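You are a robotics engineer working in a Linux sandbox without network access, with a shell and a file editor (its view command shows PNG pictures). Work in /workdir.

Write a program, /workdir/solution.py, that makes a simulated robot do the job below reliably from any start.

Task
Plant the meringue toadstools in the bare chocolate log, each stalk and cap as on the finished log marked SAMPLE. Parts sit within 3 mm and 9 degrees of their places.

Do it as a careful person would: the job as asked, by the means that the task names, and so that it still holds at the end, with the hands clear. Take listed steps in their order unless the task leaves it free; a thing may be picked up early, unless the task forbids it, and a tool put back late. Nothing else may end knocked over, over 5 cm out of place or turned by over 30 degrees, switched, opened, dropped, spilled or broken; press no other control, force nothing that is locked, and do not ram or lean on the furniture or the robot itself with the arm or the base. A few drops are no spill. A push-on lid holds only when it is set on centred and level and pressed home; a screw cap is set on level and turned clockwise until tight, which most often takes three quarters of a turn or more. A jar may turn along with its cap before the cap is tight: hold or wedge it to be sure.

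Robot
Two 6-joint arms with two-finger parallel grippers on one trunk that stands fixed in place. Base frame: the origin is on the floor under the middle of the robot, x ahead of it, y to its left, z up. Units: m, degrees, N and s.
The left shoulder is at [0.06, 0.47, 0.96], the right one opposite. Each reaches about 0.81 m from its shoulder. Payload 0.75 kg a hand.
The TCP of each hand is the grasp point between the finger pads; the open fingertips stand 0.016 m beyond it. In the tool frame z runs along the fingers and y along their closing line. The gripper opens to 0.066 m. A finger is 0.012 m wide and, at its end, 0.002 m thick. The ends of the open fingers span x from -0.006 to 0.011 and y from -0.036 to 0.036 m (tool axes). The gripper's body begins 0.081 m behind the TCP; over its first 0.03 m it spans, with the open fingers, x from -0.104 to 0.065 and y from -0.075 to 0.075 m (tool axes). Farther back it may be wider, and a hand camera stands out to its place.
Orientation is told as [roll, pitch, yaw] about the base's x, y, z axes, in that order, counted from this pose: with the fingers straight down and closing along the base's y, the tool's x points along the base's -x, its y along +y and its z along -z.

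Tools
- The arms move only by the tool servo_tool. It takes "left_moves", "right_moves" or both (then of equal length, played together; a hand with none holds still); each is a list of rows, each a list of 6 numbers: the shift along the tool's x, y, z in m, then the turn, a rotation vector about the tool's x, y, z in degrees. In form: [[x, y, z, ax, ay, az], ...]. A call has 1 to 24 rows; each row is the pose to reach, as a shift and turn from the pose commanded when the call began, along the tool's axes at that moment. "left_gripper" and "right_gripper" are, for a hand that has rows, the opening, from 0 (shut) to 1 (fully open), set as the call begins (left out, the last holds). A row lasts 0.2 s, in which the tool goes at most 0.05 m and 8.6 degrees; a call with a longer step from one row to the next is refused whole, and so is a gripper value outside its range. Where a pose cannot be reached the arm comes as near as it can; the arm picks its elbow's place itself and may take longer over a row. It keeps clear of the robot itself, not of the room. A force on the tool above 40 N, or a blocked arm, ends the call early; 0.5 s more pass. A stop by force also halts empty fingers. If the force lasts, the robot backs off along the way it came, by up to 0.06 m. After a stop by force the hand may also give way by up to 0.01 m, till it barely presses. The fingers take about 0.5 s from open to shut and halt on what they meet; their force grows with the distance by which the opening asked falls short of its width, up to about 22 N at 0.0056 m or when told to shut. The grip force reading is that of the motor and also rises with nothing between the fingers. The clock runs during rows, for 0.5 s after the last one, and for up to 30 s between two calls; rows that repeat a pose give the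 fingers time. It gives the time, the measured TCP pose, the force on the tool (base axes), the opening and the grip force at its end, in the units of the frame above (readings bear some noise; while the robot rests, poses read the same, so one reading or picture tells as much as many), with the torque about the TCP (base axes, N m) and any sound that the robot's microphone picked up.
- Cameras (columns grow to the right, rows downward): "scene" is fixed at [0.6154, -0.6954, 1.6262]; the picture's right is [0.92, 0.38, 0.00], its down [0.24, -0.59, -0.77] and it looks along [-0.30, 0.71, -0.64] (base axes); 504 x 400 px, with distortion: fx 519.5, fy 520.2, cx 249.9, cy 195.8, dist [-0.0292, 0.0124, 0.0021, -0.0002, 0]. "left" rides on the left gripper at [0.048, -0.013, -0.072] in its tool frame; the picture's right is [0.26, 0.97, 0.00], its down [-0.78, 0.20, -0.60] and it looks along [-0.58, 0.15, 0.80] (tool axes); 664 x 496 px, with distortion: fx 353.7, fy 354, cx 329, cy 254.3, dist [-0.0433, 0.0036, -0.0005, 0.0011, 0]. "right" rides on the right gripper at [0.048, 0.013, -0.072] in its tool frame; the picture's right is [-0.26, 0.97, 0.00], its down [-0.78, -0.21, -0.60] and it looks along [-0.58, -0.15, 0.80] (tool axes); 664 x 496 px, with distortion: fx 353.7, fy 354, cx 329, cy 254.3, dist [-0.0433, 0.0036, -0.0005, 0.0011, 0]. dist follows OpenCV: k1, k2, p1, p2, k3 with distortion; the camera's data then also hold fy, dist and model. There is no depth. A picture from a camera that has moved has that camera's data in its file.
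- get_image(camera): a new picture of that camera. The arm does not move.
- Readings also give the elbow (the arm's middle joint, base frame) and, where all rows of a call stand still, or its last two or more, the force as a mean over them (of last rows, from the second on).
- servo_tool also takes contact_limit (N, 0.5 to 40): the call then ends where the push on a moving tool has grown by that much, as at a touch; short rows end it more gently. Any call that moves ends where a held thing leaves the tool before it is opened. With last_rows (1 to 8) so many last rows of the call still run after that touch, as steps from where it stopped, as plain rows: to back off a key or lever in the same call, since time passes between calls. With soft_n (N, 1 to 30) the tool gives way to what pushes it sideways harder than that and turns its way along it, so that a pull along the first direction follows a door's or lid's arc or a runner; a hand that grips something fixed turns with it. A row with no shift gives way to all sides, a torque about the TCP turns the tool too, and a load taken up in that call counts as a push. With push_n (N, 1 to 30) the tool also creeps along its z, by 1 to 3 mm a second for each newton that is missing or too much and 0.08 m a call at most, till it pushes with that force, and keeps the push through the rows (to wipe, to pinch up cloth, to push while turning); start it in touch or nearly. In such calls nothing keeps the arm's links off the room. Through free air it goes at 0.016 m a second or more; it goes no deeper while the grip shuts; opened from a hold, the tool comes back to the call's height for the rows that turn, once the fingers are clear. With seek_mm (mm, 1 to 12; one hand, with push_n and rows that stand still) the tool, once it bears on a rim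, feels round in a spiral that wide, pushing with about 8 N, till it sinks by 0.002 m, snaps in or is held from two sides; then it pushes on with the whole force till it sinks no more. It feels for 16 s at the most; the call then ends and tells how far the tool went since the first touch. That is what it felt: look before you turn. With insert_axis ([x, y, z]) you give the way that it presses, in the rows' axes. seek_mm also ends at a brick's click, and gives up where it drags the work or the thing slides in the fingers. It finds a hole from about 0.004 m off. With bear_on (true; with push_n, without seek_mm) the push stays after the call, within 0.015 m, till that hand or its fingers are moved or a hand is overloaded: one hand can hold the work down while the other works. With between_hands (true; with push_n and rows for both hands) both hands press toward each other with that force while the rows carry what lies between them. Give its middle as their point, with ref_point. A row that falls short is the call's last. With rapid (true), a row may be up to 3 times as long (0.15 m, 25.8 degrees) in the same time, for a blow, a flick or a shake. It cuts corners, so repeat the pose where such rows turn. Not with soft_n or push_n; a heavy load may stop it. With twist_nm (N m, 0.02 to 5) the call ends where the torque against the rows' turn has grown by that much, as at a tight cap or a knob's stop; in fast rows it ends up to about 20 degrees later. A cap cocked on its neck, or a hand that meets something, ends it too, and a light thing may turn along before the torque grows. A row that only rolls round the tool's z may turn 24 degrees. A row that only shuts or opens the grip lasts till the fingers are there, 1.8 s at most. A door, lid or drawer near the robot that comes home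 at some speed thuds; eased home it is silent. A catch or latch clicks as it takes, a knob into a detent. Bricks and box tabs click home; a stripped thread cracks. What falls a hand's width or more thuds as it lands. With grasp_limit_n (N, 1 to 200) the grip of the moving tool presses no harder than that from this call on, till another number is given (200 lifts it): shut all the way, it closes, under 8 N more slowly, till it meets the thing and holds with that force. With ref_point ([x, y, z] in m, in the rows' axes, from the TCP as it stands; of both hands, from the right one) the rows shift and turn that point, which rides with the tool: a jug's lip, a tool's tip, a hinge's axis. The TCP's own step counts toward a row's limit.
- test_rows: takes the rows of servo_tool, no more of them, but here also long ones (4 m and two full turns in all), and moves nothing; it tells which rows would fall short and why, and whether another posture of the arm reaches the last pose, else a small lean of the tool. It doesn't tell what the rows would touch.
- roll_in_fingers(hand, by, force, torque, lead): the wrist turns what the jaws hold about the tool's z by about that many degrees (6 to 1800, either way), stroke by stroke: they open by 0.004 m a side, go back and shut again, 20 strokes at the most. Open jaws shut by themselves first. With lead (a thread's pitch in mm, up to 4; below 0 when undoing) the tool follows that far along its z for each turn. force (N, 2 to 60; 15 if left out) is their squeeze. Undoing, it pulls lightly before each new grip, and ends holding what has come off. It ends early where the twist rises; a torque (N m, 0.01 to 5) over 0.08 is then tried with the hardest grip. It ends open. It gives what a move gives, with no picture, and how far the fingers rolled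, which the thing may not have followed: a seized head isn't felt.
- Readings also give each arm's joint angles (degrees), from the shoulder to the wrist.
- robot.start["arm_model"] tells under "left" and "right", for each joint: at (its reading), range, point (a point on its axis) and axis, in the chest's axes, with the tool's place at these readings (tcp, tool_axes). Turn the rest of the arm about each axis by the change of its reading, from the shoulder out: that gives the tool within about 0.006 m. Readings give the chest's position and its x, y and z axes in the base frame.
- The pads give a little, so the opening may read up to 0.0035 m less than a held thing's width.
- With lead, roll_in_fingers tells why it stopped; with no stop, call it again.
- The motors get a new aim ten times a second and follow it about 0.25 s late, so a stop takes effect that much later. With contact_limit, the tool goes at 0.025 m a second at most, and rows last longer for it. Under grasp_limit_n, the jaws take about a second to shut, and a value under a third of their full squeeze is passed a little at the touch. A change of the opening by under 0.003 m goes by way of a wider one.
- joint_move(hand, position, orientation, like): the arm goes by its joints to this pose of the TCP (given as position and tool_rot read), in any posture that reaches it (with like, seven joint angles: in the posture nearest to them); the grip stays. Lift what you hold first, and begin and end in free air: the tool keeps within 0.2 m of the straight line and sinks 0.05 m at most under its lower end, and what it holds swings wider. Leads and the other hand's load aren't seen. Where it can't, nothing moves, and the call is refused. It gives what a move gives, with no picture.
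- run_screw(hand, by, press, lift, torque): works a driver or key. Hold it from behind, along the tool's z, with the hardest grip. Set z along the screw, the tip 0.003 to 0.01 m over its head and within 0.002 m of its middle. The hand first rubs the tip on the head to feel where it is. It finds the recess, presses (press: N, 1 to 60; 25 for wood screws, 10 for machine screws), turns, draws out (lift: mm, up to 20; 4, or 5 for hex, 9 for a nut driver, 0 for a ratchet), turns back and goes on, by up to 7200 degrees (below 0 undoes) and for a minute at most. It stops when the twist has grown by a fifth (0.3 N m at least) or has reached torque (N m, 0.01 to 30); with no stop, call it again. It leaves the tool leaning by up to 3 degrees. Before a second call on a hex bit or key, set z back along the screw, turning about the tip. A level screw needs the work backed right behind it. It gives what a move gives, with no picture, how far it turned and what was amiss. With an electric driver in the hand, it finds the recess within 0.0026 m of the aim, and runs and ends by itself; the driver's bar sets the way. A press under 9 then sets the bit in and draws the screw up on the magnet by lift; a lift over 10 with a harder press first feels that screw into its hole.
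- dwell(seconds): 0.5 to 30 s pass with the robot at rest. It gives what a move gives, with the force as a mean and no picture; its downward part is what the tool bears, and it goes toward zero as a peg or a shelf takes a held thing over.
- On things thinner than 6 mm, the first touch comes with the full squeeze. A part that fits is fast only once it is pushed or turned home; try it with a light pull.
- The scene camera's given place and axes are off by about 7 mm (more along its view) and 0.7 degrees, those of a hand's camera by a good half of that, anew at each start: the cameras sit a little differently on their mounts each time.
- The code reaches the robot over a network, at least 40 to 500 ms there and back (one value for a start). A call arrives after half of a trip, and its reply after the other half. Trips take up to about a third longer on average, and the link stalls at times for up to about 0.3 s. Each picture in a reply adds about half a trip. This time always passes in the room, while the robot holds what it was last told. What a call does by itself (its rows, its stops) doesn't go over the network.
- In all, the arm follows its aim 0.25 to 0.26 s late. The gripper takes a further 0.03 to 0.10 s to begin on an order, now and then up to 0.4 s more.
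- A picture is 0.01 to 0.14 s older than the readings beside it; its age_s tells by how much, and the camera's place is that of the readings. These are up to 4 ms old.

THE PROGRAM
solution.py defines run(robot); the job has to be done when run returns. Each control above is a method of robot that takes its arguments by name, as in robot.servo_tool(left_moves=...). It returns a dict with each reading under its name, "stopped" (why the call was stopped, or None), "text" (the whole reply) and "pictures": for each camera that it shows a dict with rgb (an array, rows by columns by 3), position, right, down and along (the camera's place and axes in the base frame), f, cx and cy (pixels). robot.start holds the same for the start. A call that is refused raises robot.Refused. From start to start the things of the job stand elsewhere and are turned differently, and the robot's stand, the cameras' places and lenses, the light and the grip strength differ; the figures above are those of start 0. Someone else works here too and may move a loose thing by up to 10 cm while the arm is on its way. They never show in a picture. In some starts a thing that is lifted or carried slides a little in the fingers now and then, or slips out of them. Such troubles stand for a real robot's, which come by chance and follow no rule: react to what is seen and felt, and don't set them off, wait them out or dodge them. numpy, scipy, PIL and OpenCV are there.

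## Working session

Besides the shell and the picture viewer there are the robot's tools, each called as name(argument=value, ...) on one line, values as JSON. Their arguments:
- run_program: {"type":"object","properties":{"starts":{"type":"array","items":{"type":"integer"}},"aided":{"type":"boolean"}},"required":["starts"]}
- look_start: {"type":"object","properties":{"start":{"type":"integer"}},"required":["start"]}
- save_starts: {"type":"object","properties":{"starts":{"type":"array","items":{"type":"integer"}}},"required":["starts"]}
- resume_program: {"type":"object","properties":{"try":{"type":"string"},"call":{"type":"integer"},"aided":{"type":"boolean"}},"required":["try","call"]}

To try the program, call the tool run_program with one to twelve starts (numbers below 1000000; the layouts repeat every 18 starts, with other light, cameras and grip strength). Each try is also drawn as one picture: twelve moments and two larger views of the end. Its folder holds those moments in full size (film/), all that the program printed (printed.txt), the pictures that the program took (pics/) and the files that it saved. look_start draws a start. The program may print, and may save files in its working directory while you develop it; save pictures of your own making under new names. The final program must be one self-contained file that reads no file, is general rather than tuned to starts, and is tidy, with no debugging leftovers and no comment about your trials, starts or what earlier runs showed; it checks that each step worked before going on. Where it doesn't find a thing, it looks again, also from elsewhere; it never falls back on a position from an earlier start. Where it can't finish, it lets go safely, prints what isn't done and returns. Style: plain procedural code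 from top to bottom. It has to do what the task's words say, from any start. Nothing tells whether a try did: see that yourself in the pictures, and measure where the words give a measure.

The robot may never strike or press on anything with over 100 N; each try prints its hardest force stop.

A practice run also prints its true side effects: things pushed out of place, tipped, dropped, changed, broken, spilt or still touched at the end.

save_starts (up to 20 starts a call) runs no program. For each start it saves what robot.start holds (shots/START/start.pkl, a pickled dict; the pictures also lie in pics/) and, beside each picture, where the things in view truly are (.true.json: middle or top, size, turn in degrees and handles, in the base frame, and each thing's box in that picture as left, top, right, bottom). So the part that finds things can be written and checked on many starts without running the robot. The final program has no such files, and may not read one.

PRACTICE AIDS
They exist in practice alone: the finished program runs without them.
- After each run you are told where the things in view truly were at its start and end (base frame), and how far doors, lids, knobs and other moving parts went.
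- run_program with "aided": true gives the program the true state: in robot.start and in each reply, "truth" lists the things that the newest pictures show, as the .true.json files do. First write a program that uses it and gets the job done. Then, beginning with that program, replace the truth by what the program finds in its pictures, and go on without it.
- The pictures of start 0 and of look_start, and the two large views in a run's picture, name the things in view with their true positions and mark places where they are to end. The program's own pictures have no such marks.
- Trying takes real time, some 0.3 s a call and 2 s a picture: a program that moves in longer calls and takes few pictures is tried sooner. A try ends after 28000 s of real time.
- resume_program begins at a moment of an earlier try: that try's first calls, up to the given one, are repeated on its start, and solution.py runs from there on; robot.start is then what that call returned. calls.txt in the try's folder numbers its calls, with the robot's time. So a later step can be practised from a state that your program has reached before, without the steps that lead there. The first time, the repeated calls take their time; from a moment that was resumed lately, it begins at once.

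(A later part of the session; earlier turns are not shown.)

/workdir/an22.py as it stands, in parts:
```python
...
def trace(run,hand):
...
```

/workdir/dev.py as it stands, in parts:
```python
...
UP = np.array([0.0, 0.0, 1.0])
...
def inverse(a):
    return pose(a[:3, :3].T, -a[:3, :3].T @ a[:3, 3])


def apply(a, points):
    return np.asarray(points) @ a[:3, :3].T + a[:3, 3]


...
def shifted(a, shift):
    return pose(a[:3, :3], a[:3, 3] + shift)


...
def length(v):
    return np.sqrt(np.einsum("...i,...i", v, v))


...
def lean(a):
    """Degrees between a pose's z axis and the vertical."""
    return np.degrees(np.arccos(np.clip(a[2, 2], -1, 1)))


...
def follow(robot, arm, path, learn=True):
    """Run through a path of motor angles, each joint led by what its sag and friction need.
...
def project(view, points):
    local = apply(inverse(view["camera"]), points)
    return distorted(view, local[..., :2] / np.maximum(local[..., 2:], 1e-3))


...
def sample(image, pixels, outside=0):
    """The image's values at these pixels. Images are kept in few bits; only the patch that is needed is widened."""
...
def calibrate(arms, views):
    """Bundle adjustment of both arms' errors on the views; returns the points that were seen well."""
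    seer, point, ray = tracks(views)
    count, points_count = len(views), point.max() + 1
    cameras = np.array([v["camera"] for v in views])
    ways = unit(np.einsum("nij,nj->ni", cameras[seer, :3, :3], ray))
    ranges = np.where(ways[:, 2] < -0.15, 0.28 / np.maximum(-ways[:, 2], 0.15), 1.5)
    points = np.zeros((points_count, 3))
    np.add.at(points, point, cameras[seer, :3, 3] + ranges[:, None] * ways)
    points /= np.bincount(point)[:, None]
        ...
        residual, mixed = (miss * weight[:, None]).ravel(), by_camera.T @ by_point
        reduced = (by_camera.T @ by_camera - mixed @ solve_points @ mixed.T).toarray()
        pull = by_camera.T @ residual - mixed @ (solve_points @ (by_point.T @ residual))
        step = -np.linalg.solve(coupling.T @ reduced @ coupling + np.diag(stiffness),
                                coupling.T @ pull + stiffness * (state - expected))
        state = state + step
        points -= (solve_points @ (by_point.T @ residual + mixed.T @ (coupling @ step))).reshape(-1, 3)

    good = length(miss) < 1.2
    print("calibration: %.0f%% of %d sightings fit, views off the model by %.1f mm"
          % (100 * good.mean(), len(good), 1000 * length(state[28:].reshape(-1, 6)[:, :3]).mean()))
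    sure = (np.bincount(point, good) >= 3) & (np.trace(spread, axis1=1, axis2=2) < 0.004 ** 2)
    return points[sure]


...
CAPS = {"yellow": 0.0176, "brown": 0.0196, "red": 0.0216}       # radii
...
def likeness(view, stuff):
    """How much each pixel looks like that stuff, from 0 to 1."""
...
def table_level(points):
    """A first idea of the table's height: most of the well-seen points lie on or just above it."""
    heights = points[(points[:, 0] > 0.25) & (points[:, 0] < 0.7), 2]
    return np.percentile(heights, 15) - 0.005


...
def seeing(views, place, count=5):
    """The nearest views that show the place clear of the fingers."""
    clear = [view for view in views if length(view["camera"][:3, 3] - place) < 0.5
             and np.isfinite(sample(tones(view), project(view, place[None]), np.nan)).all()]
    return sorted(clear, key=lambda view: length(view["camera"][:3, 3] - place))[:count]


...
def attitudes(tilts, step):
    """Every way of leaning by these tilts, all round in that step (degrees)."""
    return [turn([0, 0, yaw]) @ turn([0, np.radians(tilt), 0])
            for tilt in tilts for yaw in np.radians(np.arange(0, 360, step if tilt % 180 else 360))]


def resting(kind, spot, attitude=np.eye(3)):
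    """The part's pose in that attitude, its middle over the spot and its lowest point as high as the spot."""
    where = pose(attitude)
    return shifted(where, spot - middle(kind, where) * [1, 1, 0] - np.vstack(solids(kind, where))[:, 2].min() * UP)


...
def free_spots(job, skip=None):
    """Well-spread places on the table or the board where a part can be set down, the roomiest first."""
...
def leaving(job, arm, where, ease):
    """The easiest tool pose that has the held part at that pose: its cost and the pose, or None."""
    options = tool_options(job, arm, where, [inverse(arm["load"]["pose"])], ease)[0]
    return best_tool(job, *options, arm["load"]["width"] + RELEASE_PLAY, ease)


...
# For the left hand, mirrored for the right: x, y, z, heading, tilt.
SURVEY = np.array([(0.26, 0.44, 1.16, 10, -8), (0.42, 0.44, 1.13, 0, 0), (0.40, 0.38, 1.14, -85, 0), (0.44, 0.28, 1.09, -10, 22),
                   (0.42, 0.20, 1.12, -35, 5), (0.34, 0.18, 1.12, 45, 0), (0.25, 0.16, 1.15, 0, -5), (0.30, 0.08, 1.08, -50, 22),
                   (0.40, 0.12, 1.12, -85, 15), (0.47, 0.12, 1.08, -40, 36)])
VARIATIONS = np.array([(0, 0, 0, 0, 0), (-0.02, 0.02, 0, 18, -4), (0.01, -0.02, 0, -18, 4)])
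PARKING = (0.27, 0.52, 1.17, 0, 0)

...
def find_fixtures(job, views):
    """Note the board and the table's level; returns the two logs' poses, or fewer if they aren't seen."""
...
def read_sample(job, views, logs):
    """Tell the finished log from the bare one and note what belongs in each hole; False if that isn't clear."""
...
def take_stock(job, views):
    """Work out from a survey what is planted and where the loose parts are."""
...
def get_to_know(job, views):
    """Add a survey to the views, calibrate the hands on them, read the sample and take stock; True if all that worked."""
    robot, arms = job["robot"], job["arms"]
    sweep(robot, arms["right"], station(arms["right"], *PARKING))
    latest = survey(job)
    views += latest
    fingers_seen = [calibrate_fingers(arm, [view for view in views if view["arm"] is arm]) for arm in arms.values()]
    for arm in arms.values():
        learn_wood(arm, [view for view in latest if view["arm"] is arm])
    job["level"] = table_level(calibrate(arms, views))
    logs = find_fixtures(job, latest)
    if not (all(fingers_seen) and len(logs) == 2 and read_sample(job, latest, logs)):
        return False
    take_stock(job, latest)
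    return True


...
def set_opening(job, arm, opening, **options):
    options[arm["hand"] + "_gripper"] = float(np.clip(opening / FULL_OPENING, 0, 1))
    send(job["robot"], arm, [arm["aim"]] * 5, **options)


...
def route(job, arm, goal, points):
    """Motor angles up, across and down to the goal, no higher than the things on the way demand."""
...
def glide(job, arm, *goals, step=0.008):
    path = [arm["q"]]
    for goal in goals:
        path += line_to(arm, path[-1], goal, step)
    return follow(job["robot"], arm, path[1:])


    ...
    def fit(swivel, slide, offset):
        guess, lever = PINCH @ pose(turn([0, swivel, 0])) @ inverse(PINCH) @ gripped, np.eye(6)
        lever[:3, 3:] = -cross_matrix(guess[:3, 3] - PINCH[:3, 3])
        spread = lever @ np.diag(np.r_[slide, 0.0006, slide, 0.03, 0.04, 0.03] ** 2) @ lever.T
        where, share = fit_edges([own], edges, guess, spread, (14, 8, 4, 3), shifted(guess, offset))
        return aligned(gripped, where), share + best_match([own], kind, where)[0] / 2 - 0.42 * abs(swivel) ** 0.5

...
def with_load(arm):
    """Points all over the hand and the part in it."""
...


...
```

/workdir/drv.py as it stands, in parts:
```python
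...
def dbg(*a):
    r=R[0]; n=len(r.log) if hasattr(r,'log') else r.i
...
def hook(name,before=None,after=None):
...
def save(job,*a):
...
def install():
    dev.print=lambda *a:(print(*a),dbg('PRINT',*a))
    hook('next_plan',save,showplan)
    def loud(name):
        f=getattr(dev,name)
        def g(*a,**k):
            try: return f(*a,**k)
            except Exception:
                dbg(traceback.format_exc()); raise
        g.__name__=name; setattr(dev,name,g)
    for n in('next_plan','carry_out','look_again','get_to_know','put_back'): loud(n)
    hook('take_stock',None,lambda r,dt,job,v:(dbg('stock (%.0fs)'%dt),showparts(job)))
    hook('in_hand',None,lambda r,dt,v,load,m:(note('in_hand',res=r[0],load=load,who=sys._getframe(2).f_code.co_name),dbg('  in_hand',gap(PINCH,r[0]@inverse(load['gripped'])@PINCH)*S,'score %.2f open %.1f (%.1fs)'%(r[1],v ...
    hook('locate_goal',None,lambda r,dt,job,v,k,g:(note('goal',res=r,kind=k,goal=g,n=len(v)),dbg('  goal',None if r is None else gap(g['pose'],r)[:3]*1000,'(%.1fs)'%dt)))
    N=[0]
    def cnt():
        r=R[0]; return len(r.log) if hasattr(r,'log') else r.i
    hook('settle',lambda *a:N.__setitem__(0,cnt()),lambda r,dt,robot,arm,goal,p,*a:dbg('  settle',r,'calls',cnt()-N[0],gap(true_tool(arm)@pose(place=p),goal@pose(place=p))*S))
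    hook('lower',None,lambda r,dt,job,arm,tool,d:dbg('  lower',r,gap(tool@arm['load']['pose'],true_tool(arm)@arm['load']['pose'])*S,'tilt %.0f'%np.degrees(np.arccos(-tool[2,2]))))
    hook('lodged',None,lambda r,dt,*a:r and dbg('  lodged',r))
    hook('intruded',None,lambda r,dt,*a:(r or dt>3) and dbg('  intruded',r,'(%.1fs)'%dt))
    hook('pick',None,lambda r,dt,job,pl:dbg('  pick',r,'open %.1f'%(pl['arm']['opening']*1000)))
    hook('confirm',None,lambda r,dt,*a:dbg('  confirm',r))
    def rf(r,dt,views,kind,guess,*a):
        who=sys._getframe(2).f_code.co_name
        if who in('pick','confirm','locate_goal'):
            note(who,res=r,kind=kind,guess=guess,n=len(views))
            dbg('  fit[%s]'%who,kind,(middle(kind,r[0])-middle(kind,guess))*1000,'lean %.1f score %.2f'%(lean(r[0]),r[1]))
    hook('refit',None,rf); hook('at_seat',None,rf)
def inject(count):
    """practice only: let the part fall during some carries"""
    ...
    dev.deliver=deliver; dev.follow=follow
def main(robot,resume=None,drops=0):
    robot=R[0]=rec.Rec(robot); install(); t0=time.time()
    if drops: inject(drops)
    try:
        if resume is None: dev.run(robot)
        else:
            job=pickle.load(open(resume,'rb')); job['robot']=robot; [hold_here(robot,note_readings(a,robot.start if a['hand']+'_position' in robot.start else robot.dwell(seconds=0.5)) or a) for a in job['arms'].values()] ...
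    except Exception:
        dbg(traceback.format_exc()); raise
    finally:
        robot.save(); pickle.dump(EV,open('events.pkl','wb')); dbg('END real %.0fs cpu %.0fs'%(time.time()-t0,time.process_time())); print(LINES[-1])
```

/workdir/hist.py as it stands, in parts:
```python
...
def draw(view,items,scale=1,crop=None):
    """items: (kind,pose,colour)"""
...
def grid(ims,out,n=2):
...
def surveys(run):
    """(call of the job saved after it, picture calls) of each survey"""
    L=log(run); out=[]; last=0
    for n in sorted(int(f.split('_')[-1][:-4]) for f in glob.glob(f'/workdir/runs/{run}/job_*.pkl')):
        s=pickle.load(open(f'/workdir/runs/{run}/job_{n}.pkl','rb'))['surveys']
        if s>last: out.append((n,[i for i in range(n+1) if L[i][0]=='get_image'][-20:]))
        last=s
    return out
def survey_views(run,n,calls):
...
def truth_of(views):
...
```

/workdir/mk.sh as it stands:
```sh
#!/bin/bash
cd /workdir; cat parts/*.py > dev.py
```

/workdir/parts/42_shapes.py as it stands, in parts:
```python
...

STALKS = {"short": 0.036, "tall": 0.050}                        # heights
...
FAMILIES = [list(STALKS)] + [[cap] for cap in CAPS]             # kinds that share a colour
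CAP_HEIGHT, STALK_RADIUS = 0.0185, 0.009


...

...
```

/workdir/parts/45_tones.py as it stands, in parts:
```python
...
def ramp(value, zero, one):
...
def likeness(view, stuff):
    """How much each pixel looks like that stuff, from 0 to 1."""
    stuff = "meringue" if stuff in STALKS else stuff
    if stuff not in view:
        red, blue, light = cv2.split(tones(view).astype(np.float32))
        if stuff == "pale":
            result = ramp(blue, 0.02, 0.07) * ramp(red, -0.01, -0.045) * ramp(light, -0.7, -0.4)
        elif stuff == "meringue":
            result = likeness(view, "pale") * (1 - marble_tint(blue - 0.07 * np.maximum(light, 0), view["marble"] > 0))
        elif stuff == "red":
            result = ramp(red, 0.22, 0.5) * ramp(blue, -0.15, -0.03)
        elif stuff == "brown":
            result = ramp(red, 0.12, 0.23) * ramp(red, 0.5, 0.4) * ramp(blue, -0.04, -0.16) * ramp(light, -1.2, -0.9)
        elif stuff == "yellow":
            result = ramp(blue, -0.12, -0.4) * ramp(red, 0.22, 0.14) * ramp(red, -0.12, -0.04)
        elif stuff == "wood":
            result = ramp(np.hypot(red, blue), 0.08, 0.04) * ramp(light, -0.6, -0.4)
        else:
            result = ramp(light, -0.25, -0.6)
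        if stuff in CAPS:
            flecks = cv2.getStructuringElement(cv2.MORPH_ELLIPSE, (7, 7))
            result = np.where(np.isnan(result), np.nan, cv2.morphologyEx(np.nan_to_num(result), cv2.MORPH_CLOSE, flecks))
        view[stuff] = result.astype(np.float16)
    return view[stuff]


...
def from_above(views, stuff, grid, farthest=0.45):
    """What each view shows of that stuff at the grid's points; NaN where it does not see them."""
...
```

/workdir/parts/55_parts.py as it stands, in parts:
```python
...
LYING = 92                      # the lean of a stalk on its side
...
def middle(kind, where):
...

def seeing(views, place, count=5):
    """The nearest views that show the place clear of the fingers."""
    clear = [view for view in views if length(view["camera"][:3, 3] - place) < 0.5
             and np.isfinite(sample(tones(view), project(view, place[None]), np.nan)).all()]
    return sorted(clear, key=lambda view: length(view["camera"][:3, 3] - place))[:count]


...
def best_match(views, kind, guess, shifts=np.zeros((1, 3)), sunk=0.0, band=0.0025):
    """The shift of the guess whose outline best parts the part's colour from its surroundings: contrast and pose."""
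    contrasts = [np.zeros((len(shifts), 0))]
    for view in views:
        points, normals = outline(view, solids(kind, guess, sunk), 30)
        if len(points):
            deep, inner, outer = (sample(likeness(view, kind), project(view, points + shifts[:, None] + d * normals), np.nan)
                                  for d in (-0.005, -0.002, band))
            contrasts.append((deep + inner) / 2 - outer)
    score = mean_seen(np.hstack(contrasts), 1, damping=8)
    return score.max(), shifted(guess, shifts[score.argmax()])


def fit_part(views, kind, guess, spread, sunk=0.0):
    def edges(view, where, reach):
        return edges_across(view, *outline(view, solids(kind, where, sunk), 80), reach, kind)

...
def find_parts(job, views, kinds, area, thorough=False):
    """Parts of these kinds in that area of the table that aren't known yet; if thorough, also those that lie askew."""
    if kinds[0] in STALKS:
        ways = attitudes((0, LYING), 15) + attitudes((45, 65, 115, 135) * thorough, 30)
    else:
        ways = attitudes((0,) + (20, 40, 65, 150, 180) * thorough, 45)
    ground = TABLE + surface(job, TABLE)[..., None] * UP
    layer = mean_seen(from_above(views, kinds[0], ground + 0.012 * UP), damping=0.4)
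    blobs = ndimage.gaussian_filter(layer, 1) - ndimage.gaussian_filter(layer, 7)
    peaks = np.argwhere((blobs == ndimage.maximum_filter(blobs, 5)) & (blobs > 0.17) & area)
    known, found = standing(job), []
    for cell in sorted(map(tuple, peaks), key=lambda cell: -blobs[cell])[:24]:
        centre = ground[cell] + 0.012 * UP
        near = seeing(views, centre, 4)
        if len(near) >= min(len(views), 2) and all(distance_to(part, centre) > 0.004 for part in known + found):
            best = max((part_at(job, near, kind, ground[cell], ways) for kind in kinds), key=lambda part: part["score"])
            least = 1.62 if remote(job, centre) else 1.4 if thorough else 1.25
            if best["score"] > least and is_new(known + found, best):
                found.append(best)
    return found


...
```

```bash
cd /workdir; grep "==\|log " truths.txt | cut -c1-110 | paste - - - | awk '{$1=$1};1' | sed 's/\[[^]]*\] \[[^]]*\] \[[^]]*\] \[ *[^]]*\]//' | cut -c1-220; cat shots/3/pics/*scene.true.json | head -c 1500
```

```text
== 0  bare chocolate log [0.49, 0.11, 0.918] [0.28, 0.11, 0.036] -90.0 0 True finished toadstool log [0.5, 0.44, 0.941] [0.28, 0.11, 0.083] -90.0 0 True
== 1  bare chocolate log [0.49, 0.01, 0.918] [0.28, 0.11, 0.036] -90.0 0 True finished toadstool log [0.5, 0.34, 0.941] [0.28, 0.11, 0.083] -90.0 0 True
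== 2  bare chocolate log [0.54, 0.11, 0.918] [0.28, 0.11, 0.036] -90.0 0 True finished toadstool log [0.55, 0.44, 0.941] [0.28, 0.11, 0.083] -90.0 0 True
== 3  bare chocolate log [0.578, 0.098, 0.918] [0.28, 0.11, 0.036] 75.0 0 True finished toadstool log [0.5, 0.44, 0.941] [0.28, 0.11, 0.083] -90.0 0 True
== 4  bare chocolate log [0.558, -0.094, 0.918] [0.28, 0.11, 0.036] -61.0 0 True finished toadstool log [0.5, 0.29, 0.941] [0.28, 0.11, 0.083] -90.0 0 True
== 5  bare chocolate log [0.531, -0.045, 0.918] [0.28, 0.11, 0.036] -85.0 0 True finished toadstool log [0.55, 0.29, 0.941] [0.28, 0.11, 0.083] -90.0 0 True
== 6  bare chocolate log [0.475, 0.114, 0.918] [0.28, 0.11, 0.036] -89.0 0 True finished toadstool log [0.5, 0.44, 0.941] [0.28, 0.11, 0.083] -90.0 0 True
== 7  bare chocolate log [0.49, 0.01, 0.918] [0.28, 0.11, 0.036] -90.0 0 True finished toadstool log [0.5, 0.34, 0.941] [0.28, 0.11, 0.083] -90.0 0 True
== 8  bare chocolate log [0.608, 0.132, 0.918] [0.28, 0.11, 0.036] 84.0 0 True finished toadstool log [0.5, 0.44, 0.941] [0.28, 0.11, 0.083] -90.0 0 True
== 9  bare chocolate log [0.573, 0.298, 0.918] [0.28, 0.11, 0.036] -1.0 0 True finished toadstool log [0.5, 0.54, 0.941] [0.28, 0.11, 0.083] -90.0 0 True
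== 10  bare chocolate log [0.534, -0.074, 0.918] [0.28, 0.11, 0.036] -90.0 0 True finished toadstool log [0.5, 0.24, 0.941] [0.28, 0.11, 0.083] -90.0 0 True
== 11  bare chocolate log [0.558, -0.102, 0.918] [0.28, 0.11, 0.036] -119.0 0 True finished toadstool log [0.5, 0.29, 0.941] [0.28, 0.11, 0.083] -90.0 0 True
== 12  bare chocolate log [0.529, -0.099, 0.918] [0.28, 0.11, 0.036] 99.0 0 True finished toadstool log [0.5, 0.24, 0.941] [0.28, 0.11, 0.083] -90.0 0 True
== 13  bare chocolate log [0.536, 0.026, 0.918] [0.28, 0.11, 0.036] -97.0 0 True finished toadstool log [0.5, 0.34, 0.941] [0.28, 0.11, 0.083] -90.0 0 True
== 14  bare chocolate log [0.581, 0.089, 0.918] [0.28, 0.11, 0.036] -90.0 0 True finished toadstool log [0.55, 0.44, 0.941] [0.28, 0.11, 0.083] -90.0 0 True
== 15  bare chocolate log [0.547, 0.082, 0.918] [0.28, 0.11, 0.036] 100.0 0 True finished toadstool log [0.5, 0.44, 0.941] [0.28, 0.11, 0.083] -90.0 0 True
== 16  bare chocolate log [0.558, 0.071, 0.918] [0.28, 0.11, 0.036] -90.0 0 True == 17 [0.2871, 0.0462, 1.1206] [0.3089, -0.2825, 1.1656] [-0.0, 0.0001, 0.96] [ 0.9005 -0.2227 1.7511]
bare chocolate log [0.588, -0.09, 0.918] [0.28, 0.11, 0.036] 117.0 0 True finished toadstool log [0.55, 0.24, 0.941] [0.28, 0.11, 0.083] -90.0 0 True
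{"time_s": 0.0, "things": [{"name": "bare chocolate log", "centre": [0.578, 0.098, 0.918], "size": [0.28, 0.11, 0.036], "yaw": 75.0, "tilt": 0, "foot_top_z": [0.9, 0.936], "box": [168, 259, 362, 355]}, {"name": "tall toadstool stalk", "centre": [0.475, -0.161, 0.925], "size": [0.018, 0.018, 0.05], "yaw": -126.0, "tilt": 0, "foot_top_z": [0.9, 0.95], "box": [106, 232, 119, 257]}, {"name": "red toadstool cap", "centre": [0.313, -0.02, 0.917], "size": [0.044, 0.043, 0.019], "yaw": -47.0, "tilt": 0, "foot_top_z": [0.908, 0.927], "box": [192, 178, 214, 196]}, {"name": "short toadstool stalk", "centre": [0.277, 0.071, 0.926], "size": [0.018, 0.018, 0.036], "yaw": -152.0, "tilt": 0, "foot_top_z": [0.908, 0.944], "box": [246, 162, 255, 179]}, {"name": "yellow toadstool cap", "centre": [0.285, -0.165, 0.909], "size": [0.036, 0.035, 0.019], "yaw": -13.0, "tilt": 0, "foot_top_z": [0.9, 0.919], "box": [122, 172, 141, 188]}, {"name": "tall toadstool stalk", "centre": [0.394, 0.319, 0.925], "size": [0.018, 0.018, 0.05], "yaw": 82.0, "tilt": 0, "foot_top_z": [0.9, 0.95], "box": [381, 199, 393, 224]}, {"name": "brown toadstool cap", "centre": [0.281, 0.17, 0.917], "size": [0.04, 0.039, 0.019], "yaw": -124.0, "tilt": 0, "foot_top_z": [0.908, 0.927], "box": [290, 168, 311, 184]}, {"name": "short toadstool stalk", "centre": [0.446, 0.091, 0.918], "size": [0.018, 0.018, 0.036], "yaw": -159.0, "tilt": 0, "foot_top_z": [0.9, 0.936], "box": [256, 226, 267, 244]}, {"name": "red toadstool cap", "cent
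```

look_start(start=12)

```text
t: 0.0
left_position: [0.2807, 0.0751, 1.1204]
left_tool_rot: [0.7, 0.4, 0.0]
left_contact_force: [0.4, 0.2, 0.0]
left_ft_torque: [0.03, 0.02, 0.04]
left_grip_width: 0.0661
left_finger_force: 0.0
left_joint angles: [60.8, 24.0, 0.0, 44.4, 0.0, 112.5, 60.7]
left_elbow: [0.1454, 0.3182, 1.2097]
right_position: [0.3303, -0.2573, 1.1229]
right_tool_rot: [-0.4, 0.3, 0.1]
right_contact_force: [-0.6, 0.6, 0.6]
right_ft_torque: [-0.03, -0.01, -0.02]
right_grip_width: 0.0663
right_finger_force: 0.1
right_joint angles: [38.3, -1.4, 0.0, 79.6, -0.1, 102.3, 38.1]
right_elbow: [0.1013, -0.4393, 1.2592]
chest position: [0.0001, -0.0001, 0.9599]
chest axes: [[1.0, 0.0, 0.0], [0.0, 1.0, 0.0], [0.0, 0.0, 1.0]]
pictures: runs/024_start12/pics/000_scene.png, runs/024_start12/pics/000_right.png, runs/024_start12/pics/000_left.png
```

View /workdir/runs/024_start12/pics/000_scene.png

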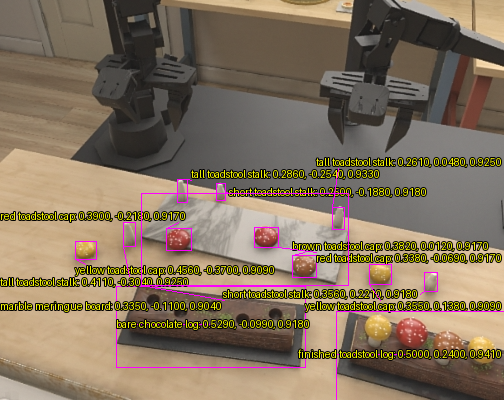

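```bash
cd /workdir; cp dev.py dev023.py; python - <<'E'
import re
p='parts/70_survey.py'; s=open(p).read()
old=s[s.index('SURVEY = np.array'):s.index('VARIATIONS =')]
new='''SURVEY = np.array([(0.26, 0.44, 1.16, 10, -8), (0.42, 0.44, 1.13, 0, 0), (0.40, 0.38, 1.14, -85, 0),
                   (0.34, 0.34, 1.11, -20, -10), (0.44, 0.28, 1.09, -10, 22), (0.42, 0.20, 1.12, -35, 5),
                   (0.34, 0.18, 1.12, 45, 0), (0.23, 0.28, 1.16, -5, 0), (0.25, 0.16, 1.15, 0, -5),
                   (0.30, 0.08, 1.08, -50, 22), (0.40, 0.12, 1.12, -85, 15), (0.47, 0.12, 1.08, -40, 36)])
'''
open(p,'w').write(s.replace(old,new))
p='parts/40_calib.py'; s=open(p).read()
old=s[s.index('    good = length(miss) < 1.2'):]
new='''    good = length(miss) < 1.2
    sure = (np.bincount(point, good) >= 3) & (np.trace(spread, axis1=1, axis2=2) < 0.004 ** 2)
    return points[sure], good.mean()


'''
s=s.replace(old,new).replace('"""Bundle adjustment of both arms\' errors on the views; returns the points that were seen well."""','"""Bundle adjustment of both arms\' errors; returns the points that were seen well and the share of sightings that fit."""')
open(p,'w').write(s)
p='parts/75_scene.py'; s=open(p).read()
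s=s.replace('''    job["level"] = table_level(calibrate(arms, views))
    logs = find_fixtures(job, latest)
    if not (all(fingers_seen) and len(logs) == 2 and read_sample(job, latest, logs)):
''','''    points, fitting = calibrate(arms, views)
    job["level"] = table_level(points)
    logs = find_fixtures(job, latest)
    if not (all(fingers_seen) and fitting > 0.5 and len(logs) == 2 and read_sample(job, latest, logs)):
''')
open(p,'w').write(s)
p='hist.py'; s=open(p).read()
s=s.replace("[-20:]))","[-(20 if int(run[:3])<=24 else 24):]))")
open(p,'w').write(s)
p='drv.py'; s=open(p).read()
s=s.replace("def main(robot,resume=None,drops=0):",'''def flipper(count):
    """practice only: turn a held cap over and let it fall where it was"""
    import zlib
    rng=np.random.default_rng(zlib.crc32(os.getcwd().encode())); st={'n':0}; d=dev.deliver
    def deliver(job,arm,goal,ease):
        load=arm['load']
        if load['kind'] in CAPS and st['n']<count and goal['slot']:
            best=(np.inf,None)
            for spot in free_spots(job)[:8]:
                for way in attitudes((105,120,135),30):
                    rest=resting(load['kind'],spot+0.02*UP,way); c,tool=leaving(job,arm,rest,0)
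                    c-=lean(rest)/10
                    if tool is not None and c<best[0]: best=(c,tool,rest)
            if best[1] is not None:
                st['n']+=1; tool=best[1]
                dev.follow(job['robot'],arm,route(job,arm,tool,with_load(arm)))
                dbg('FLIP',load['kind'],'at',best[2][:3,3]*1000,'lean %.0f'%lean(best[2]))
                dev.set_opening(job,arm,0.066); dev.glide(job,arm,shifted(tool,0.06*UP)); dev.set_opening(job,arm,0)
        return d(job,arm,goal,ease)
    dev.deliver=deliver
def main(robot,resume=None,drops=0,flips=0):''').replace("    if drops: inject(drops)\n","    if drops: inject(drops)\n    if flips: flipper(flips)\n")
s=s.replace("    hook('next_plan',save,showplan)\n","    hook('next_plan',save,showplan)\n    hook('calibrate',None,lambda r,dt,*a:dbg('calibration %.2f of points %d (%.0fs)'%(r[1],len(r[0]),dt)))\n")
open(p,'w').write(s)
E
./mk.sh; cat > solution.py <<'E'
import sys; sys.path.insert(0,'/workdir')
import drv
def run(robot):
    drv.main(robot, flips=1)
E
python -c "import dev, drv"; grep -h "calibration" runs/02[123]_*/printed.txt | sort | head -5
```

```text
calibration: 89% of 5879 sightings fit, views off the model by 0.4 mm
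calibration: 90% of 5008 sightings fit, views off the model by 0.3 mm
calibration: 90% of 5118 sightings fit, views off the model by 0.4 mm
calibration: 90% of 6159 sightings fit, views off the model by 0.3 mm
calibration: 91% of 6087 sightings fit, views off the model by 0.2 mm
```

run_program(starts=[33,34,36,37], aided=true)

```text
start 33: the program ran to its end; ended at 1224 s after 504 calls; force stops 0; side effects: none; picture: runs/025_start33/film.png
truly, at the start (base frame, m): bare chocolate log middle [0.547, 0.082, 0.918], turned 100.0 degrees; tall toadstool stalk middle [0.411, 0.112, 0.925], turned 15.0 degrees; red toadstool cap middle [0.429, -0.059, 0.909], turned 89.0 degrees; short toadstool stalk middle [0.244, 0.234, 0.918], turned 1.0 degrees; yellow toadstool cap middle [0.28, 0.077, 0.917], turned -40.0 degrees; tall toadstool stalk middle [0.305, -0.001, 0.933], turned 9.0 degrees; brown toadstool cap middle [0.336, 0.143, 0.917], turned 55.0 degrees; short toadstool stalk middle [0.368, 0.068, 0.926], turned 93.0 degrees; red toadstool cap middle [0.378, 0.255, 0.917], turned -95.0 degrees; tall toadstool stalk middle [0.427, -0.139, 0.925], turned 17.0 degrees; yellow toadstool cap middle [0.252, -0.086, 0.909], turned -167.0 degrees; marble meringue board middle [0.335, 0.09, 0.904], turned -90.0 degrees; finished toadstool log middle [0.5, 0.44, 0.941], turned -90.0 degrees
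truly, at the end (base frame, m): bare chocolate log middle [0.547, 0.082, 0.918], turned 100.0 degrees; tall toadstool stalk middle [0.522, 0.175, 0.947], turned 35.0 degrees; red toadstool cap middle [0.329, -0.076, 0.917], turned 175.0 degrees; short toadstool stalk middle [0.546, 0.131, 0.94], turned 10.0 degrees; yellow toadstool cap middle [0.523, 0.175, 0.973], turned -9.0 degrees; tall toadstool stalk middle [0.539, 0.081, 0.947], turned 41.0 degrees; brown toadstool cap middle [0.539, 0.081, 0.973], turned 75.0 degrees; short toadstool stalk middle [0.563, 0.036, 0.94], turned 83.0 degrees; red toadstool cap middle [0.547, 0.13, 0.959], turned -105.0 degrees; tall toadstool stalk middle [0.555, -0.014, 0.947], turned 48.0 degrees; yellow toadstool cap middle [0.563, 0.036, 0.959], turned 173.0 degrees; finished toadstool log middle [0.5, 0.44, 0.941], turned -90.0 degrees
sample: yellow on tall, red on short, brown on tall, yellow on short, red on tall
red cap: it slipped out of the fingers
not done: the red cap for hole 5
[505 t=1224] END real 1950s cpu 324s

start 34: the program ran to its end; ended at 1496 s after 594 calls; force stops 0; side effects: none; picture: runs/025_start34/film.png
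truly, at the start (base frame, m): bare chocolate log middle [0.558, 0.071, 0.918], turned -90.0 degrees; tall toadstool stalk middle [0.446, 0.061, 0.908], turned -104.0 degrees; red toadstool cap middle [0.258, 0.101, 0.909], turned 134.0 degrees; short toadstool stalk middle [0.439, 0.292, 0.909], turned -92.0 degrees; yellow toadstool cap middle [0.337, -0.054, 0.909], turned -6.0 degrees; tall toadstool stalk middle [0.374, 0.299, 0.933], turned 171.0 degrees; brown toadstool cap middle [0.3, 0.287, 0.917], turned 73.0 degrees; short toadstool stalk middle [0.357, 0.218, 0.926], turned 160.0 degrees; red toadstool cap middle [0.42, -0.113, 0.909], turned -30.0 degrees; tall toadstool stalk middle [0.275, -0.081, 0.925], turned 141.0 degrees; yellow toadstool cap middle [0.338, -0.208, 0.909], turned 54.0 degrees; marble meringue board middle [0.35, 0.166, 0.904], turned -90.0 degrees; finished toadstool log middle [0.5, 0.44, 0.941], turned -90.0 degrees
truly, at the end (base frame, m): bare chocolate log middle [0.558, 0.071, 0.918], turned -90.0 degrees; tall toadstool stalk middle [0.566, -0.024, 0.947], turned 28.0 degrees; red toadstool cap middle [0.566, 0.168, 0.973], turned 143.0 degrees; short toadstool stalk middle [0.551, 0.024, 0.94], turned -45.0 degrees; yellow toadstool cap middle [0.55, 0.119, 0.959], turned 35.0 degrees; tall toadstool stalk middle [0.566, 0.168, 0.947], turned 167.0 degrees; brown toadstool cap middle [0.565, 0.071, 0.973], turned 42.0 degrees; short toadstool stalk middle [0.55, 0.119, 0.94], turned 161.0 degrees; red toadstool cap middle [0.402, 0.185, 0.917], turned 178.0 degrees; tall toadstool stalk middle [0.566, 0.072, 0.947], turned 171.0 degrees; yellow toadstool cap middle [0.566, -0.024, 0.973], turned 105.0 degrees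; finished toadstool log middle [0.5, 0.44, 0.941], turned -90.0 degrees; brown food colour cap middle [0.596, -0.463, 0.965], turned -90.0 degrees; brown food colour bottle middle [0.596, -0.463, 0.932], turned -90.0 degrees; marble meringue board middle [0.35, 0.166, 0.904], turned -90.0 degrees
sample: yellow on tall, red on short, brown on tall, yellow on short, red on tall
red cap: it slipped out of the fingers
not done: the red cap for hole 2
[595 t=1496] END real 2315s cpu 449s

start 36: the program ran to its end; ended at 879 s after 379 calls; force stops 0; side effects: none; picture: runs/025_start36/film.png
truly, at the start (base frame, m): bare chocolate log middle [0.49, 0.11, 0.918], turned -90.0 degrees; tall toadstool stalk middle [0.442, -0.139, 0.925], turned 86.0 degrees; red toadstool cap middle [0.372, 0.222, 0.917], turned -54.0 degrees; short toadstool stalk middle [0.397, 0.3, 0.918], turned -73.0 degrees; yellow toadstool cap middle [0.343, -0.181, 0.909], turned 54.0 degrees; tall toadstool stalk middle [0.314, 0.023, 0.933], turned -62.0 degrees; brown toadstool cap middle [0.617, 0.106, 0.909], turned -134.0 degrees; short toadstool stalk middle [0.458, -0.084, 0.918], turned 35.0 degrees; red toadstool cap middle [0.285, 0.078, 0.917], turned -123.0 degrees; tall toadstool stalk middle [0.435, -0.048, 0.908], turned 98.0 degrees; yellow toadstool cap middle [0.293, 0.219, 0.917], turned 70.0 degrees; marble meringue board middle [0.331, 0.074, 0.904], turned -86.0 degrees; finished toadstool log middle [0.5, 0.44, 0.941], turned -90.0 degrees
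truly, at the end (base frame, m): bare chocolate log middle [0.49, 0.11, 0.918], turned -90.0 degrees; tall toadstool stalk middle [0.498, 0.014, 0.947], turned 74.0 degrees; red toadstool cap middle [0.481, 0.062, 0.959], turned -83.0 degrees; yellow toadstool cap middle [0.497, 0.014, 0.973], turned 24.0 degrees; tall toadstool stalk middle [0.498, 0.206, 0.947], turned -33.0 degrees; brown toadstool cap middle [0.498, 0.11, 0.973], turned -124.0 degrees; red toadstool cap middle [0.498, 0.206, 0.973], turned -113.0 degrees; tall toadstool stalk middle [0.498, 0.11, 0.947], turned 15.0 degrees; yellow toadstool cap middle [0.481, 0.158, 0.959], turned 100.0 degrees; finished toadstool log middle [0.5, 0.44, 0.941], turned -90.0 degrees; brown food colour cap middle [0.596, -0.463, 0.965], turned -90.0 degrees; brown food colour bottle middle [0.596, -0.463, 0.932], turned -90.0 degrees
sample: yellow on tall, red on short, brown on tall, yellow on short, red on tall
all five toadstools are planted as on the sample
[380 t=879] END real 1423s cpu 193s

start 37: the program ran to its end; ended at 870 s after 338 calls; force stops 0; side effects: none; picture: runs/025_start37/film.png
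truly, at the start (base frame, m): bare chocolate log middle [0.49, 0.01, 0.918], turned -90.0 degrees; tall toadstool stalk middle [0.321, -0.232, 0.925], turned 131.0 degrees; red toadstool cap middle [0.513, -0.225, 0.909], turned 160.0 degrees; short toadstool stalk middle [0.246, -0.006, 0.918], turned -119.0 degrees; yellow toadstool cap middle [0.358, -0.031, 0.917], turned -162.0 degrees; tall toadstool stalk middle [0.33, 0.235, 0.925], turned 153.0 degrees; brown toadstool cap middle [0.364, 0.071, 0.917], turned 76.0 degrees; short toadstool stalk middle [0.588, 0.012, 0.918], turned -37.0 degrees; red toadstool cap middle [0.295, 0.307, 0.909], turned 129.0 degrees; tall toadstool stalk middle [0.3, -0.102, 0.933], turned 158.0 degrees; yellow toadstool cap middle [0.396, 0.213, 0.909], turned 160.0 degrees; marble meringue board middle [0.335, -0.01, 0.904], turned -90.0 degrees; finished toadstool log middle [0.5, 0.34, 0.941], turned -90.0 degrees
truly, at the end (base frame, m): bare chocolate log middle [0.49, 0.01, 0.918], turned -90.0 degrees; tall toadstool stalk middle [0.498, -0.087, 0.947], turned 141.0 degrees; red toadstool cap middle [0.482, -0.038, 0.959], turned 140.0 degrees; short toadstool stalk middle [0.482, 0.058, 0.94], turned -100.0 degrees; yellow toadstool cap middle [0.498, -0.087, 0.973], turned -172.0 degrees; tall toadstool stalk middle [0.497, 0.106, 0.947], turned 154.0 degrees; brown toadstool cap middle [0.497, 0.01, 0.973], turned 46.0 degrees; short toadstool stalk middle [0.482, -0.038, 0.94], turned -37.0 degrees; red toadstool cap middle [0.497, 0.106, 0.973], turned 119.0 degrees; tall toadstool stalk middle [0.497, 0.01, 0.947], turned 178.0 degrees; yellow toadstool cap middle [0.483, 0.058, 0.959], turned 171.0 degrees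; finished toadstool log middle [0.5, 0.34, 0.941], turned -90.0 degrees; brown food colour cap middle [0.595, -0.563, 0.965], turned -90.0 degrees; brown food colour bottle middle [0.595, -0.563, 0.932], turned -90.0 degrees
sample: yellow on tall, red on short, brown on tall, yellow on short, red on tall
all five toadstools are planted as on the sample
[339 t=870] END real 1359s cpu 171s
```

```bash
cd /workdir; for s in 33 34 36 37; do echo "=== $s"; grep -n -A40 "FLIP" runs/025_start$s/debug.txt | grep "FLIP\|stock\|part \|planted\|PRINT\|no plan\|PLAN" | cut -c1-170; grep "calibration" runs/025_start$s/debug.txt; done; tail -30 runs/025_start33/debug.txt | cut -c1-170
```

```text
=== 33
154:[283 t=636] FLIP red at [296.3 -59.5 953.6] lean 105
155-[286 t=647] PRINT red cap: it slipped out of the fingers
156-[344 t=780] stock (22s)
157-[344 t=780]    planted [2, 2, 2, 2, 1] log [546.8  78.8 901.6] level 901.8
158-[344 t=780] no plan (0s)
159-[397 t=914] stock (19s)
160-[397 t=914]    planted [2, 2, 2, 2, 1] log [546.5  79.  902.2] level 902.2
161-[397 t=914] no plan (0s)
162-[447 t=1043] stock (17s)
163-[447 t=1043]    planted [2, 2, 2, 2, 1] log [546.6  78.9 901.8] level 902.1
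164-[447 t=1043] no plan (0s)
165-[503 t=1195] stock (21s)
166-[503 t=1195]    planted [2, 2, 2, 2, 1] log [546.9  78.9 901.4] level 901.9
167-[503 t=1195] no plan (0s)
168-[505 t=1224] PRINT not done: the red cap for hole 5
[55 t=111] calibration 0.95 of points 539 (26s)
=== 34
132:[253 t=633] FLIP red at [364.3 167.5 954.1] lean 105
133-[256 t=644] PRINT red cap: it slipped out of the fingers
134-[308 t=752] stock (25s)
135-[308 t=752]    part yellow [ 333.4 -209.8  908.6] lean 0 score 1.85 float -3.2
136-[308 t=752]    part brown [294.8 285.9 919.7] lean 0 score 1.68 float -1.9
137-[308 t=752]    part red [252.7  99.5 910.6] lean 0 score 1.84 float -1.3
138-[308 t=752]    planted [1, 1, 1, 2, 1] log [553.4  69.8 902.4] level 902.9
139-[308 t=752] PLAN red at [252.7  99.5 910.6] lean 0 -> hole 4 by left cost 0.9 ease 0 tilt 25 open 57 (1s)
155-[329 t=825] PLAN brown at [294.8 285.9 919.7] lean 0 -> hole 2 by left cost 1.6 ease 0 tilt 35 open 53 (1s)
171-[354 t=878] PLAN yellow at [ 333.4 -209.8  908.6] lean 0 -> hole 0 by right cost 2.5 ease 2 tilt 45 open 49 (31s)
[54 t=110] calibration 0.92 of points 572 (22s)
=== 36
[54 t=114] calibration 0.93 of points 501 (21s)
=== 37
[54 t=130] calibration 0.89 of points 485 (28s)
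[259 t=574]   goal [-0.2  0.6 -0.1] (0.3s)
[261 t=577]   in_hand [-0.1  0.2  0.3  0.7 -1.4 -0.4] score 1.23 open 37.6 (0.1s)
[261 t=577]   fit[locate_goal] tall [-0.1  0.5 -0.1] lean 0.5 score 1.64
[261 t=577]   goal [-0.2  0.6 -0.1] (0.4s)
[264 t=583]   settle True calls 2 [ 0.3  0.2  1.9 -0.2 -0.3  0.1]
[265 t=586]   lower None [ 0.1  0.1 -0.4  0.5  0.6 -0. ] tilt 28
[266 t=586]   in_hand [-0.2  0.2  0.3  0.6 -1.4 -0.3] score 1.26 open 37.6 (0.1s)
[269 t=591]   fit[confirm] brown [ 0.3 -0.3  0.1] lean 0.6 score 1.61
[269 t=591]   confirm True
[269 t=591] PLAN red at [427.8 -61.8 910.7] lean 0 -> hole 4 by right cost 2.1 ease 0 tilt 45 open 57 (0s)
[275 t=609]   fit[pick] red [ 0.  -0.6  0.2] lean 0.1 score 1.63
[277 t=616]   fit[pick] red [-0.5 -0.3  0.1] lean 0.1 score 1.67
[279 t=620]   settle True calls 1 [-0.5 -0.3 -0.   0.2  0.1 -0.1]
[281 t=625]   pick None open 40.9
[283 t=636] FLIP red at [296.3 -59.5 953.6] lean 105
[286 t=647] PRINT red cap: it slipped out of the fingers
[344 t=780] stock (22s)
[344 t=780]    planted [2, 2, 2, 2, 1] log [546.8  78.8 901.6] level 901.8
[344 t=780] no plan (0s)
[397 t=914] stock (19s)
[397 t=914]    planted [2, 2, 2, 2, 1] log [546.5  79.  902.2] level 902.2
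[397 t=914] no plan (0s)
[447 t=1043] stock (17s)
[447 t=1043]    planted [2, 2, 2, 2, 1] log [546.6  78.9 901.8] level 902.1
[447 t=1043] no plan (0s)
[503 t=1195] stock (21s)
[503 t=1195]    planted [2, 2, 2, 2, 1] log [546.9  78.9 901.4] level 901.9
[503 t=1195] no plan (0s)
[505 t=1224] PRINT not done: the red cap for hole 5
[505 t=1224] END real 1950s cpu 324s
```

```bash
cd /workdir; cat > an63.py <<'E'
from hist import *
import sys
run=sys.argv[1]; k=int(sys.argv[2]); n,calls=surveys(run)[k]; job,views=survey_views(run,n,calls)
print([ (t[0],t[1].round(3).tolist(),t[2]) for t in truth_of(views) if t[2]>20])
P=np.array(eval(sys.argv[3]))/1000; ims=[]
for v in seeing(views,P,6):
    u=project(v,P[None])[0]; c=np.clip(u,[60,60],[604,436]); crop=(c[0]-60,c[1]-60,c[0]+60,c[1]+60)
    ims.append(draw(v,[],2.5,crop))
    lk=np.nan_to_num(likeness(v,sys.argv[4]).astype(float),nan=0.3)
    ims.append(draw(dict(v,rgb=np.uint8(np.dstack([lk*255]*3))),[],2.5,crop))
grid(ims,'v/a.png',4)
E
python an63.py 025_start33 1 "(329,-78,917)" red
```

```text
[('red', [0.329, -0.076, 0.917], 180)]
```

View /workdir/v/a.png

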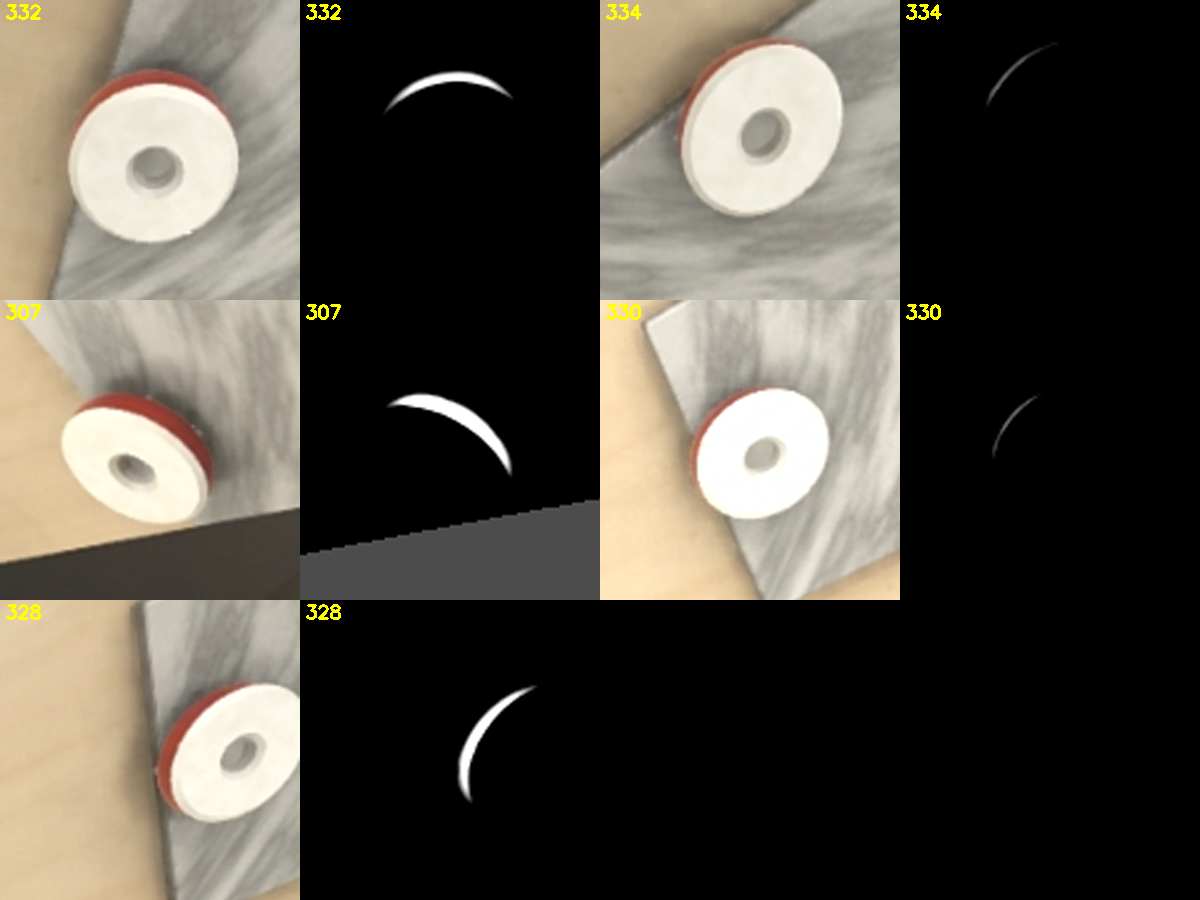

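```bash
cd /workdir; python an63.py 025_start33 1 "(329,-78,917)" short; cp v/a.png v/b.png; python an63.py 025_start34 1 "(398,184,919)" short; python - <<'E'
from PIL import Image
a=Image.open('/workdir/v/b.png');b=Image.open('/workdir/v/a.png')
im=Image.new('RGB',(a.width,a.height+b.height));im.paste(a,(0,0));im.paste(b,(0,a.height));im.resize((im.width*2//3,im.height*2//3)).save('/workdir/v/a.png')
E
```

```text
[('red', [0.329, -0.076, 0.917], 180)]
[('red', [0.402, 0.185, 0.917], 180)]
```

View /workdir/v/a.png

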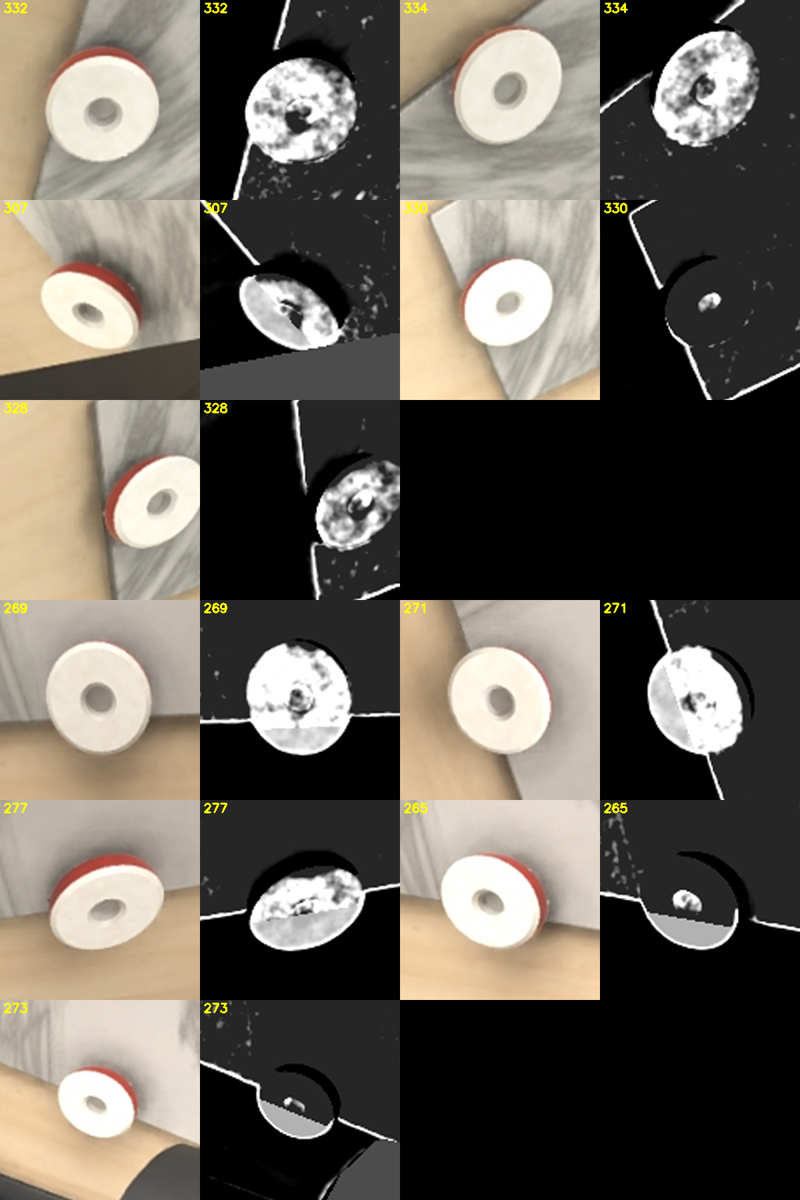

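```bash
cd /workdir; python - <<'E'
def sub(p,old,new,n=1):
    s=open(p).read(); assert s.count(old)>=1,(p,old); open(p,'w').write(s.replace(old,new))
sub('parts/42_shapes.py','CAP_HEIGHT, STALK_RADIUS','UPTURNED = {"upturned " + cap: cap for cap in CAPS}             # a cap shows its white underside then\nCAP_HEIGHT, STALK_RADIUS')
sub('parts/45_tones.py','''        elif stuff == "wood":
''','''        elif stuff in UPTURNED:
            glare = ramp(view["rgb"].min(2), 240.0, 250.0)
            result = np.minimum(likeness(view, UPTURNED[stuff]) + np.maximum(likeness(view, "meringue"), glare), 1)
        elif stuff == "wood":
''')
sub('parts/55_parts.py','''def seeing(views''','''def skin(view, kind, where):
    """The stuff that a part at that pose shows to the view."""
    from_below = apply(inverse(where), view["camera"][:3, 3])[2] < 0
    return "upturned " + kind if kind in CAPS and from_below else kind


def seeing(views''')
sub('parts/55_parts.py','''            deep, inner, outer = (sample(likeness(view, kind), project(view, points + shifts[:, None] + d * normals), np.nan)
''','''            image = likeness(view, skin(view, kind, guess))
            deep, inner, outer = (sample(image, project(view, points + shifts[:, None] + d * normals), np.nan)
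''')
sub('parts/55_parts.py','sunk), 80), reach, kind)','sunk), 80), reach, skin(view, kind, where))')
sub('parts/55_parts.py','''    if kinds[0] in STALKS:
        ways = attitudes((0, LYING), 15) + attitudes((45, 65, 115, 135) * thorough, 30)
    else:
        ways = attitudes((0,) + (20, 40, 65, 150, 180) * thorough, 45)
''','''    if kinds[0] in STALKS:
        stuff, ways = kinds[0], attitudes((0, LYING), 15) + attitudes((45, 65, 115, 135) * thorough, 30)
    else:
        stuff, ways = "upturned " * thorough + kinds[0], attitudes((0,) + (20, 40, 65, 150, 180) * thorough, 45)
''')
sub('parts/55_parts.py','from_above(views, kinds[0], ground','from_above(views, stuff, ground')
E
./mk.sh; cat > an64.py <<'E'
from hist import *
import sys,time
run=sys.argv[1]
for n,calls in surveys(run)[int(sys.argv[2]):int(sys.argv[3])]:
    job,views=survey_views(run,n,calls); t=time.time(); take_stock(job,views)
    print(run,n,'%.0fs'%(time.time()-t),[s['planted'] for s in job['slots']])
    for p in job['parts']: print('  ',p['kind'],middle(p['kind'],p['pose'])*1000,'lean %.0f score %.2f float %.1f'%(lean(p['pose']),p['score'],p['float']*1000))
    pickle.dump(job,open('v/job_%s_%d.pkl'%(run,n),'wb'))
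E
python an64.py 025_start33 1 4 & python an64.py 025_start34 1 4; wait
```

```text
025_start33 343 34s [2, 2, 2, 2, 1]
   red [328.6 -78.  920.7] lean 174 score 1.58 float 0.5
025_start33 396 32s [2, 2, 2, 2, 1]
   red [328.4 -77.9 921.2] lean 174 score 1.41 float 0.9
025_start33 446 29s [2, 2, 2, 2, 1]
   red [328.3 -78.3 921.4] lean 170 score 1.47 float 1.3
025_start34 307 38s [1, 1, 1, 2, 1]
   yellow [ 333.4 -209.8  908.6] lean 0 score 1.85 float -3.2
   brown [294.8 285.9 919.7] lean 0 score 1.68 float -1.9
   red [252.7  99.5 910.6] lean 0 score 1.84 float -1.3
   red [396.4 183.8 920. ] lean 178 score 1.68 float -1.7
025_start34 435 33s [2, 1, 2, 2, 2]
   red [396.5 184.3 920. ] lean 175 score 1.55 float -0.3
025_start34 491 32s [2, 1, 2, 2, 2]
   red [396.3 184.  921.1] lean 176 score 1.58 float 0.4
```

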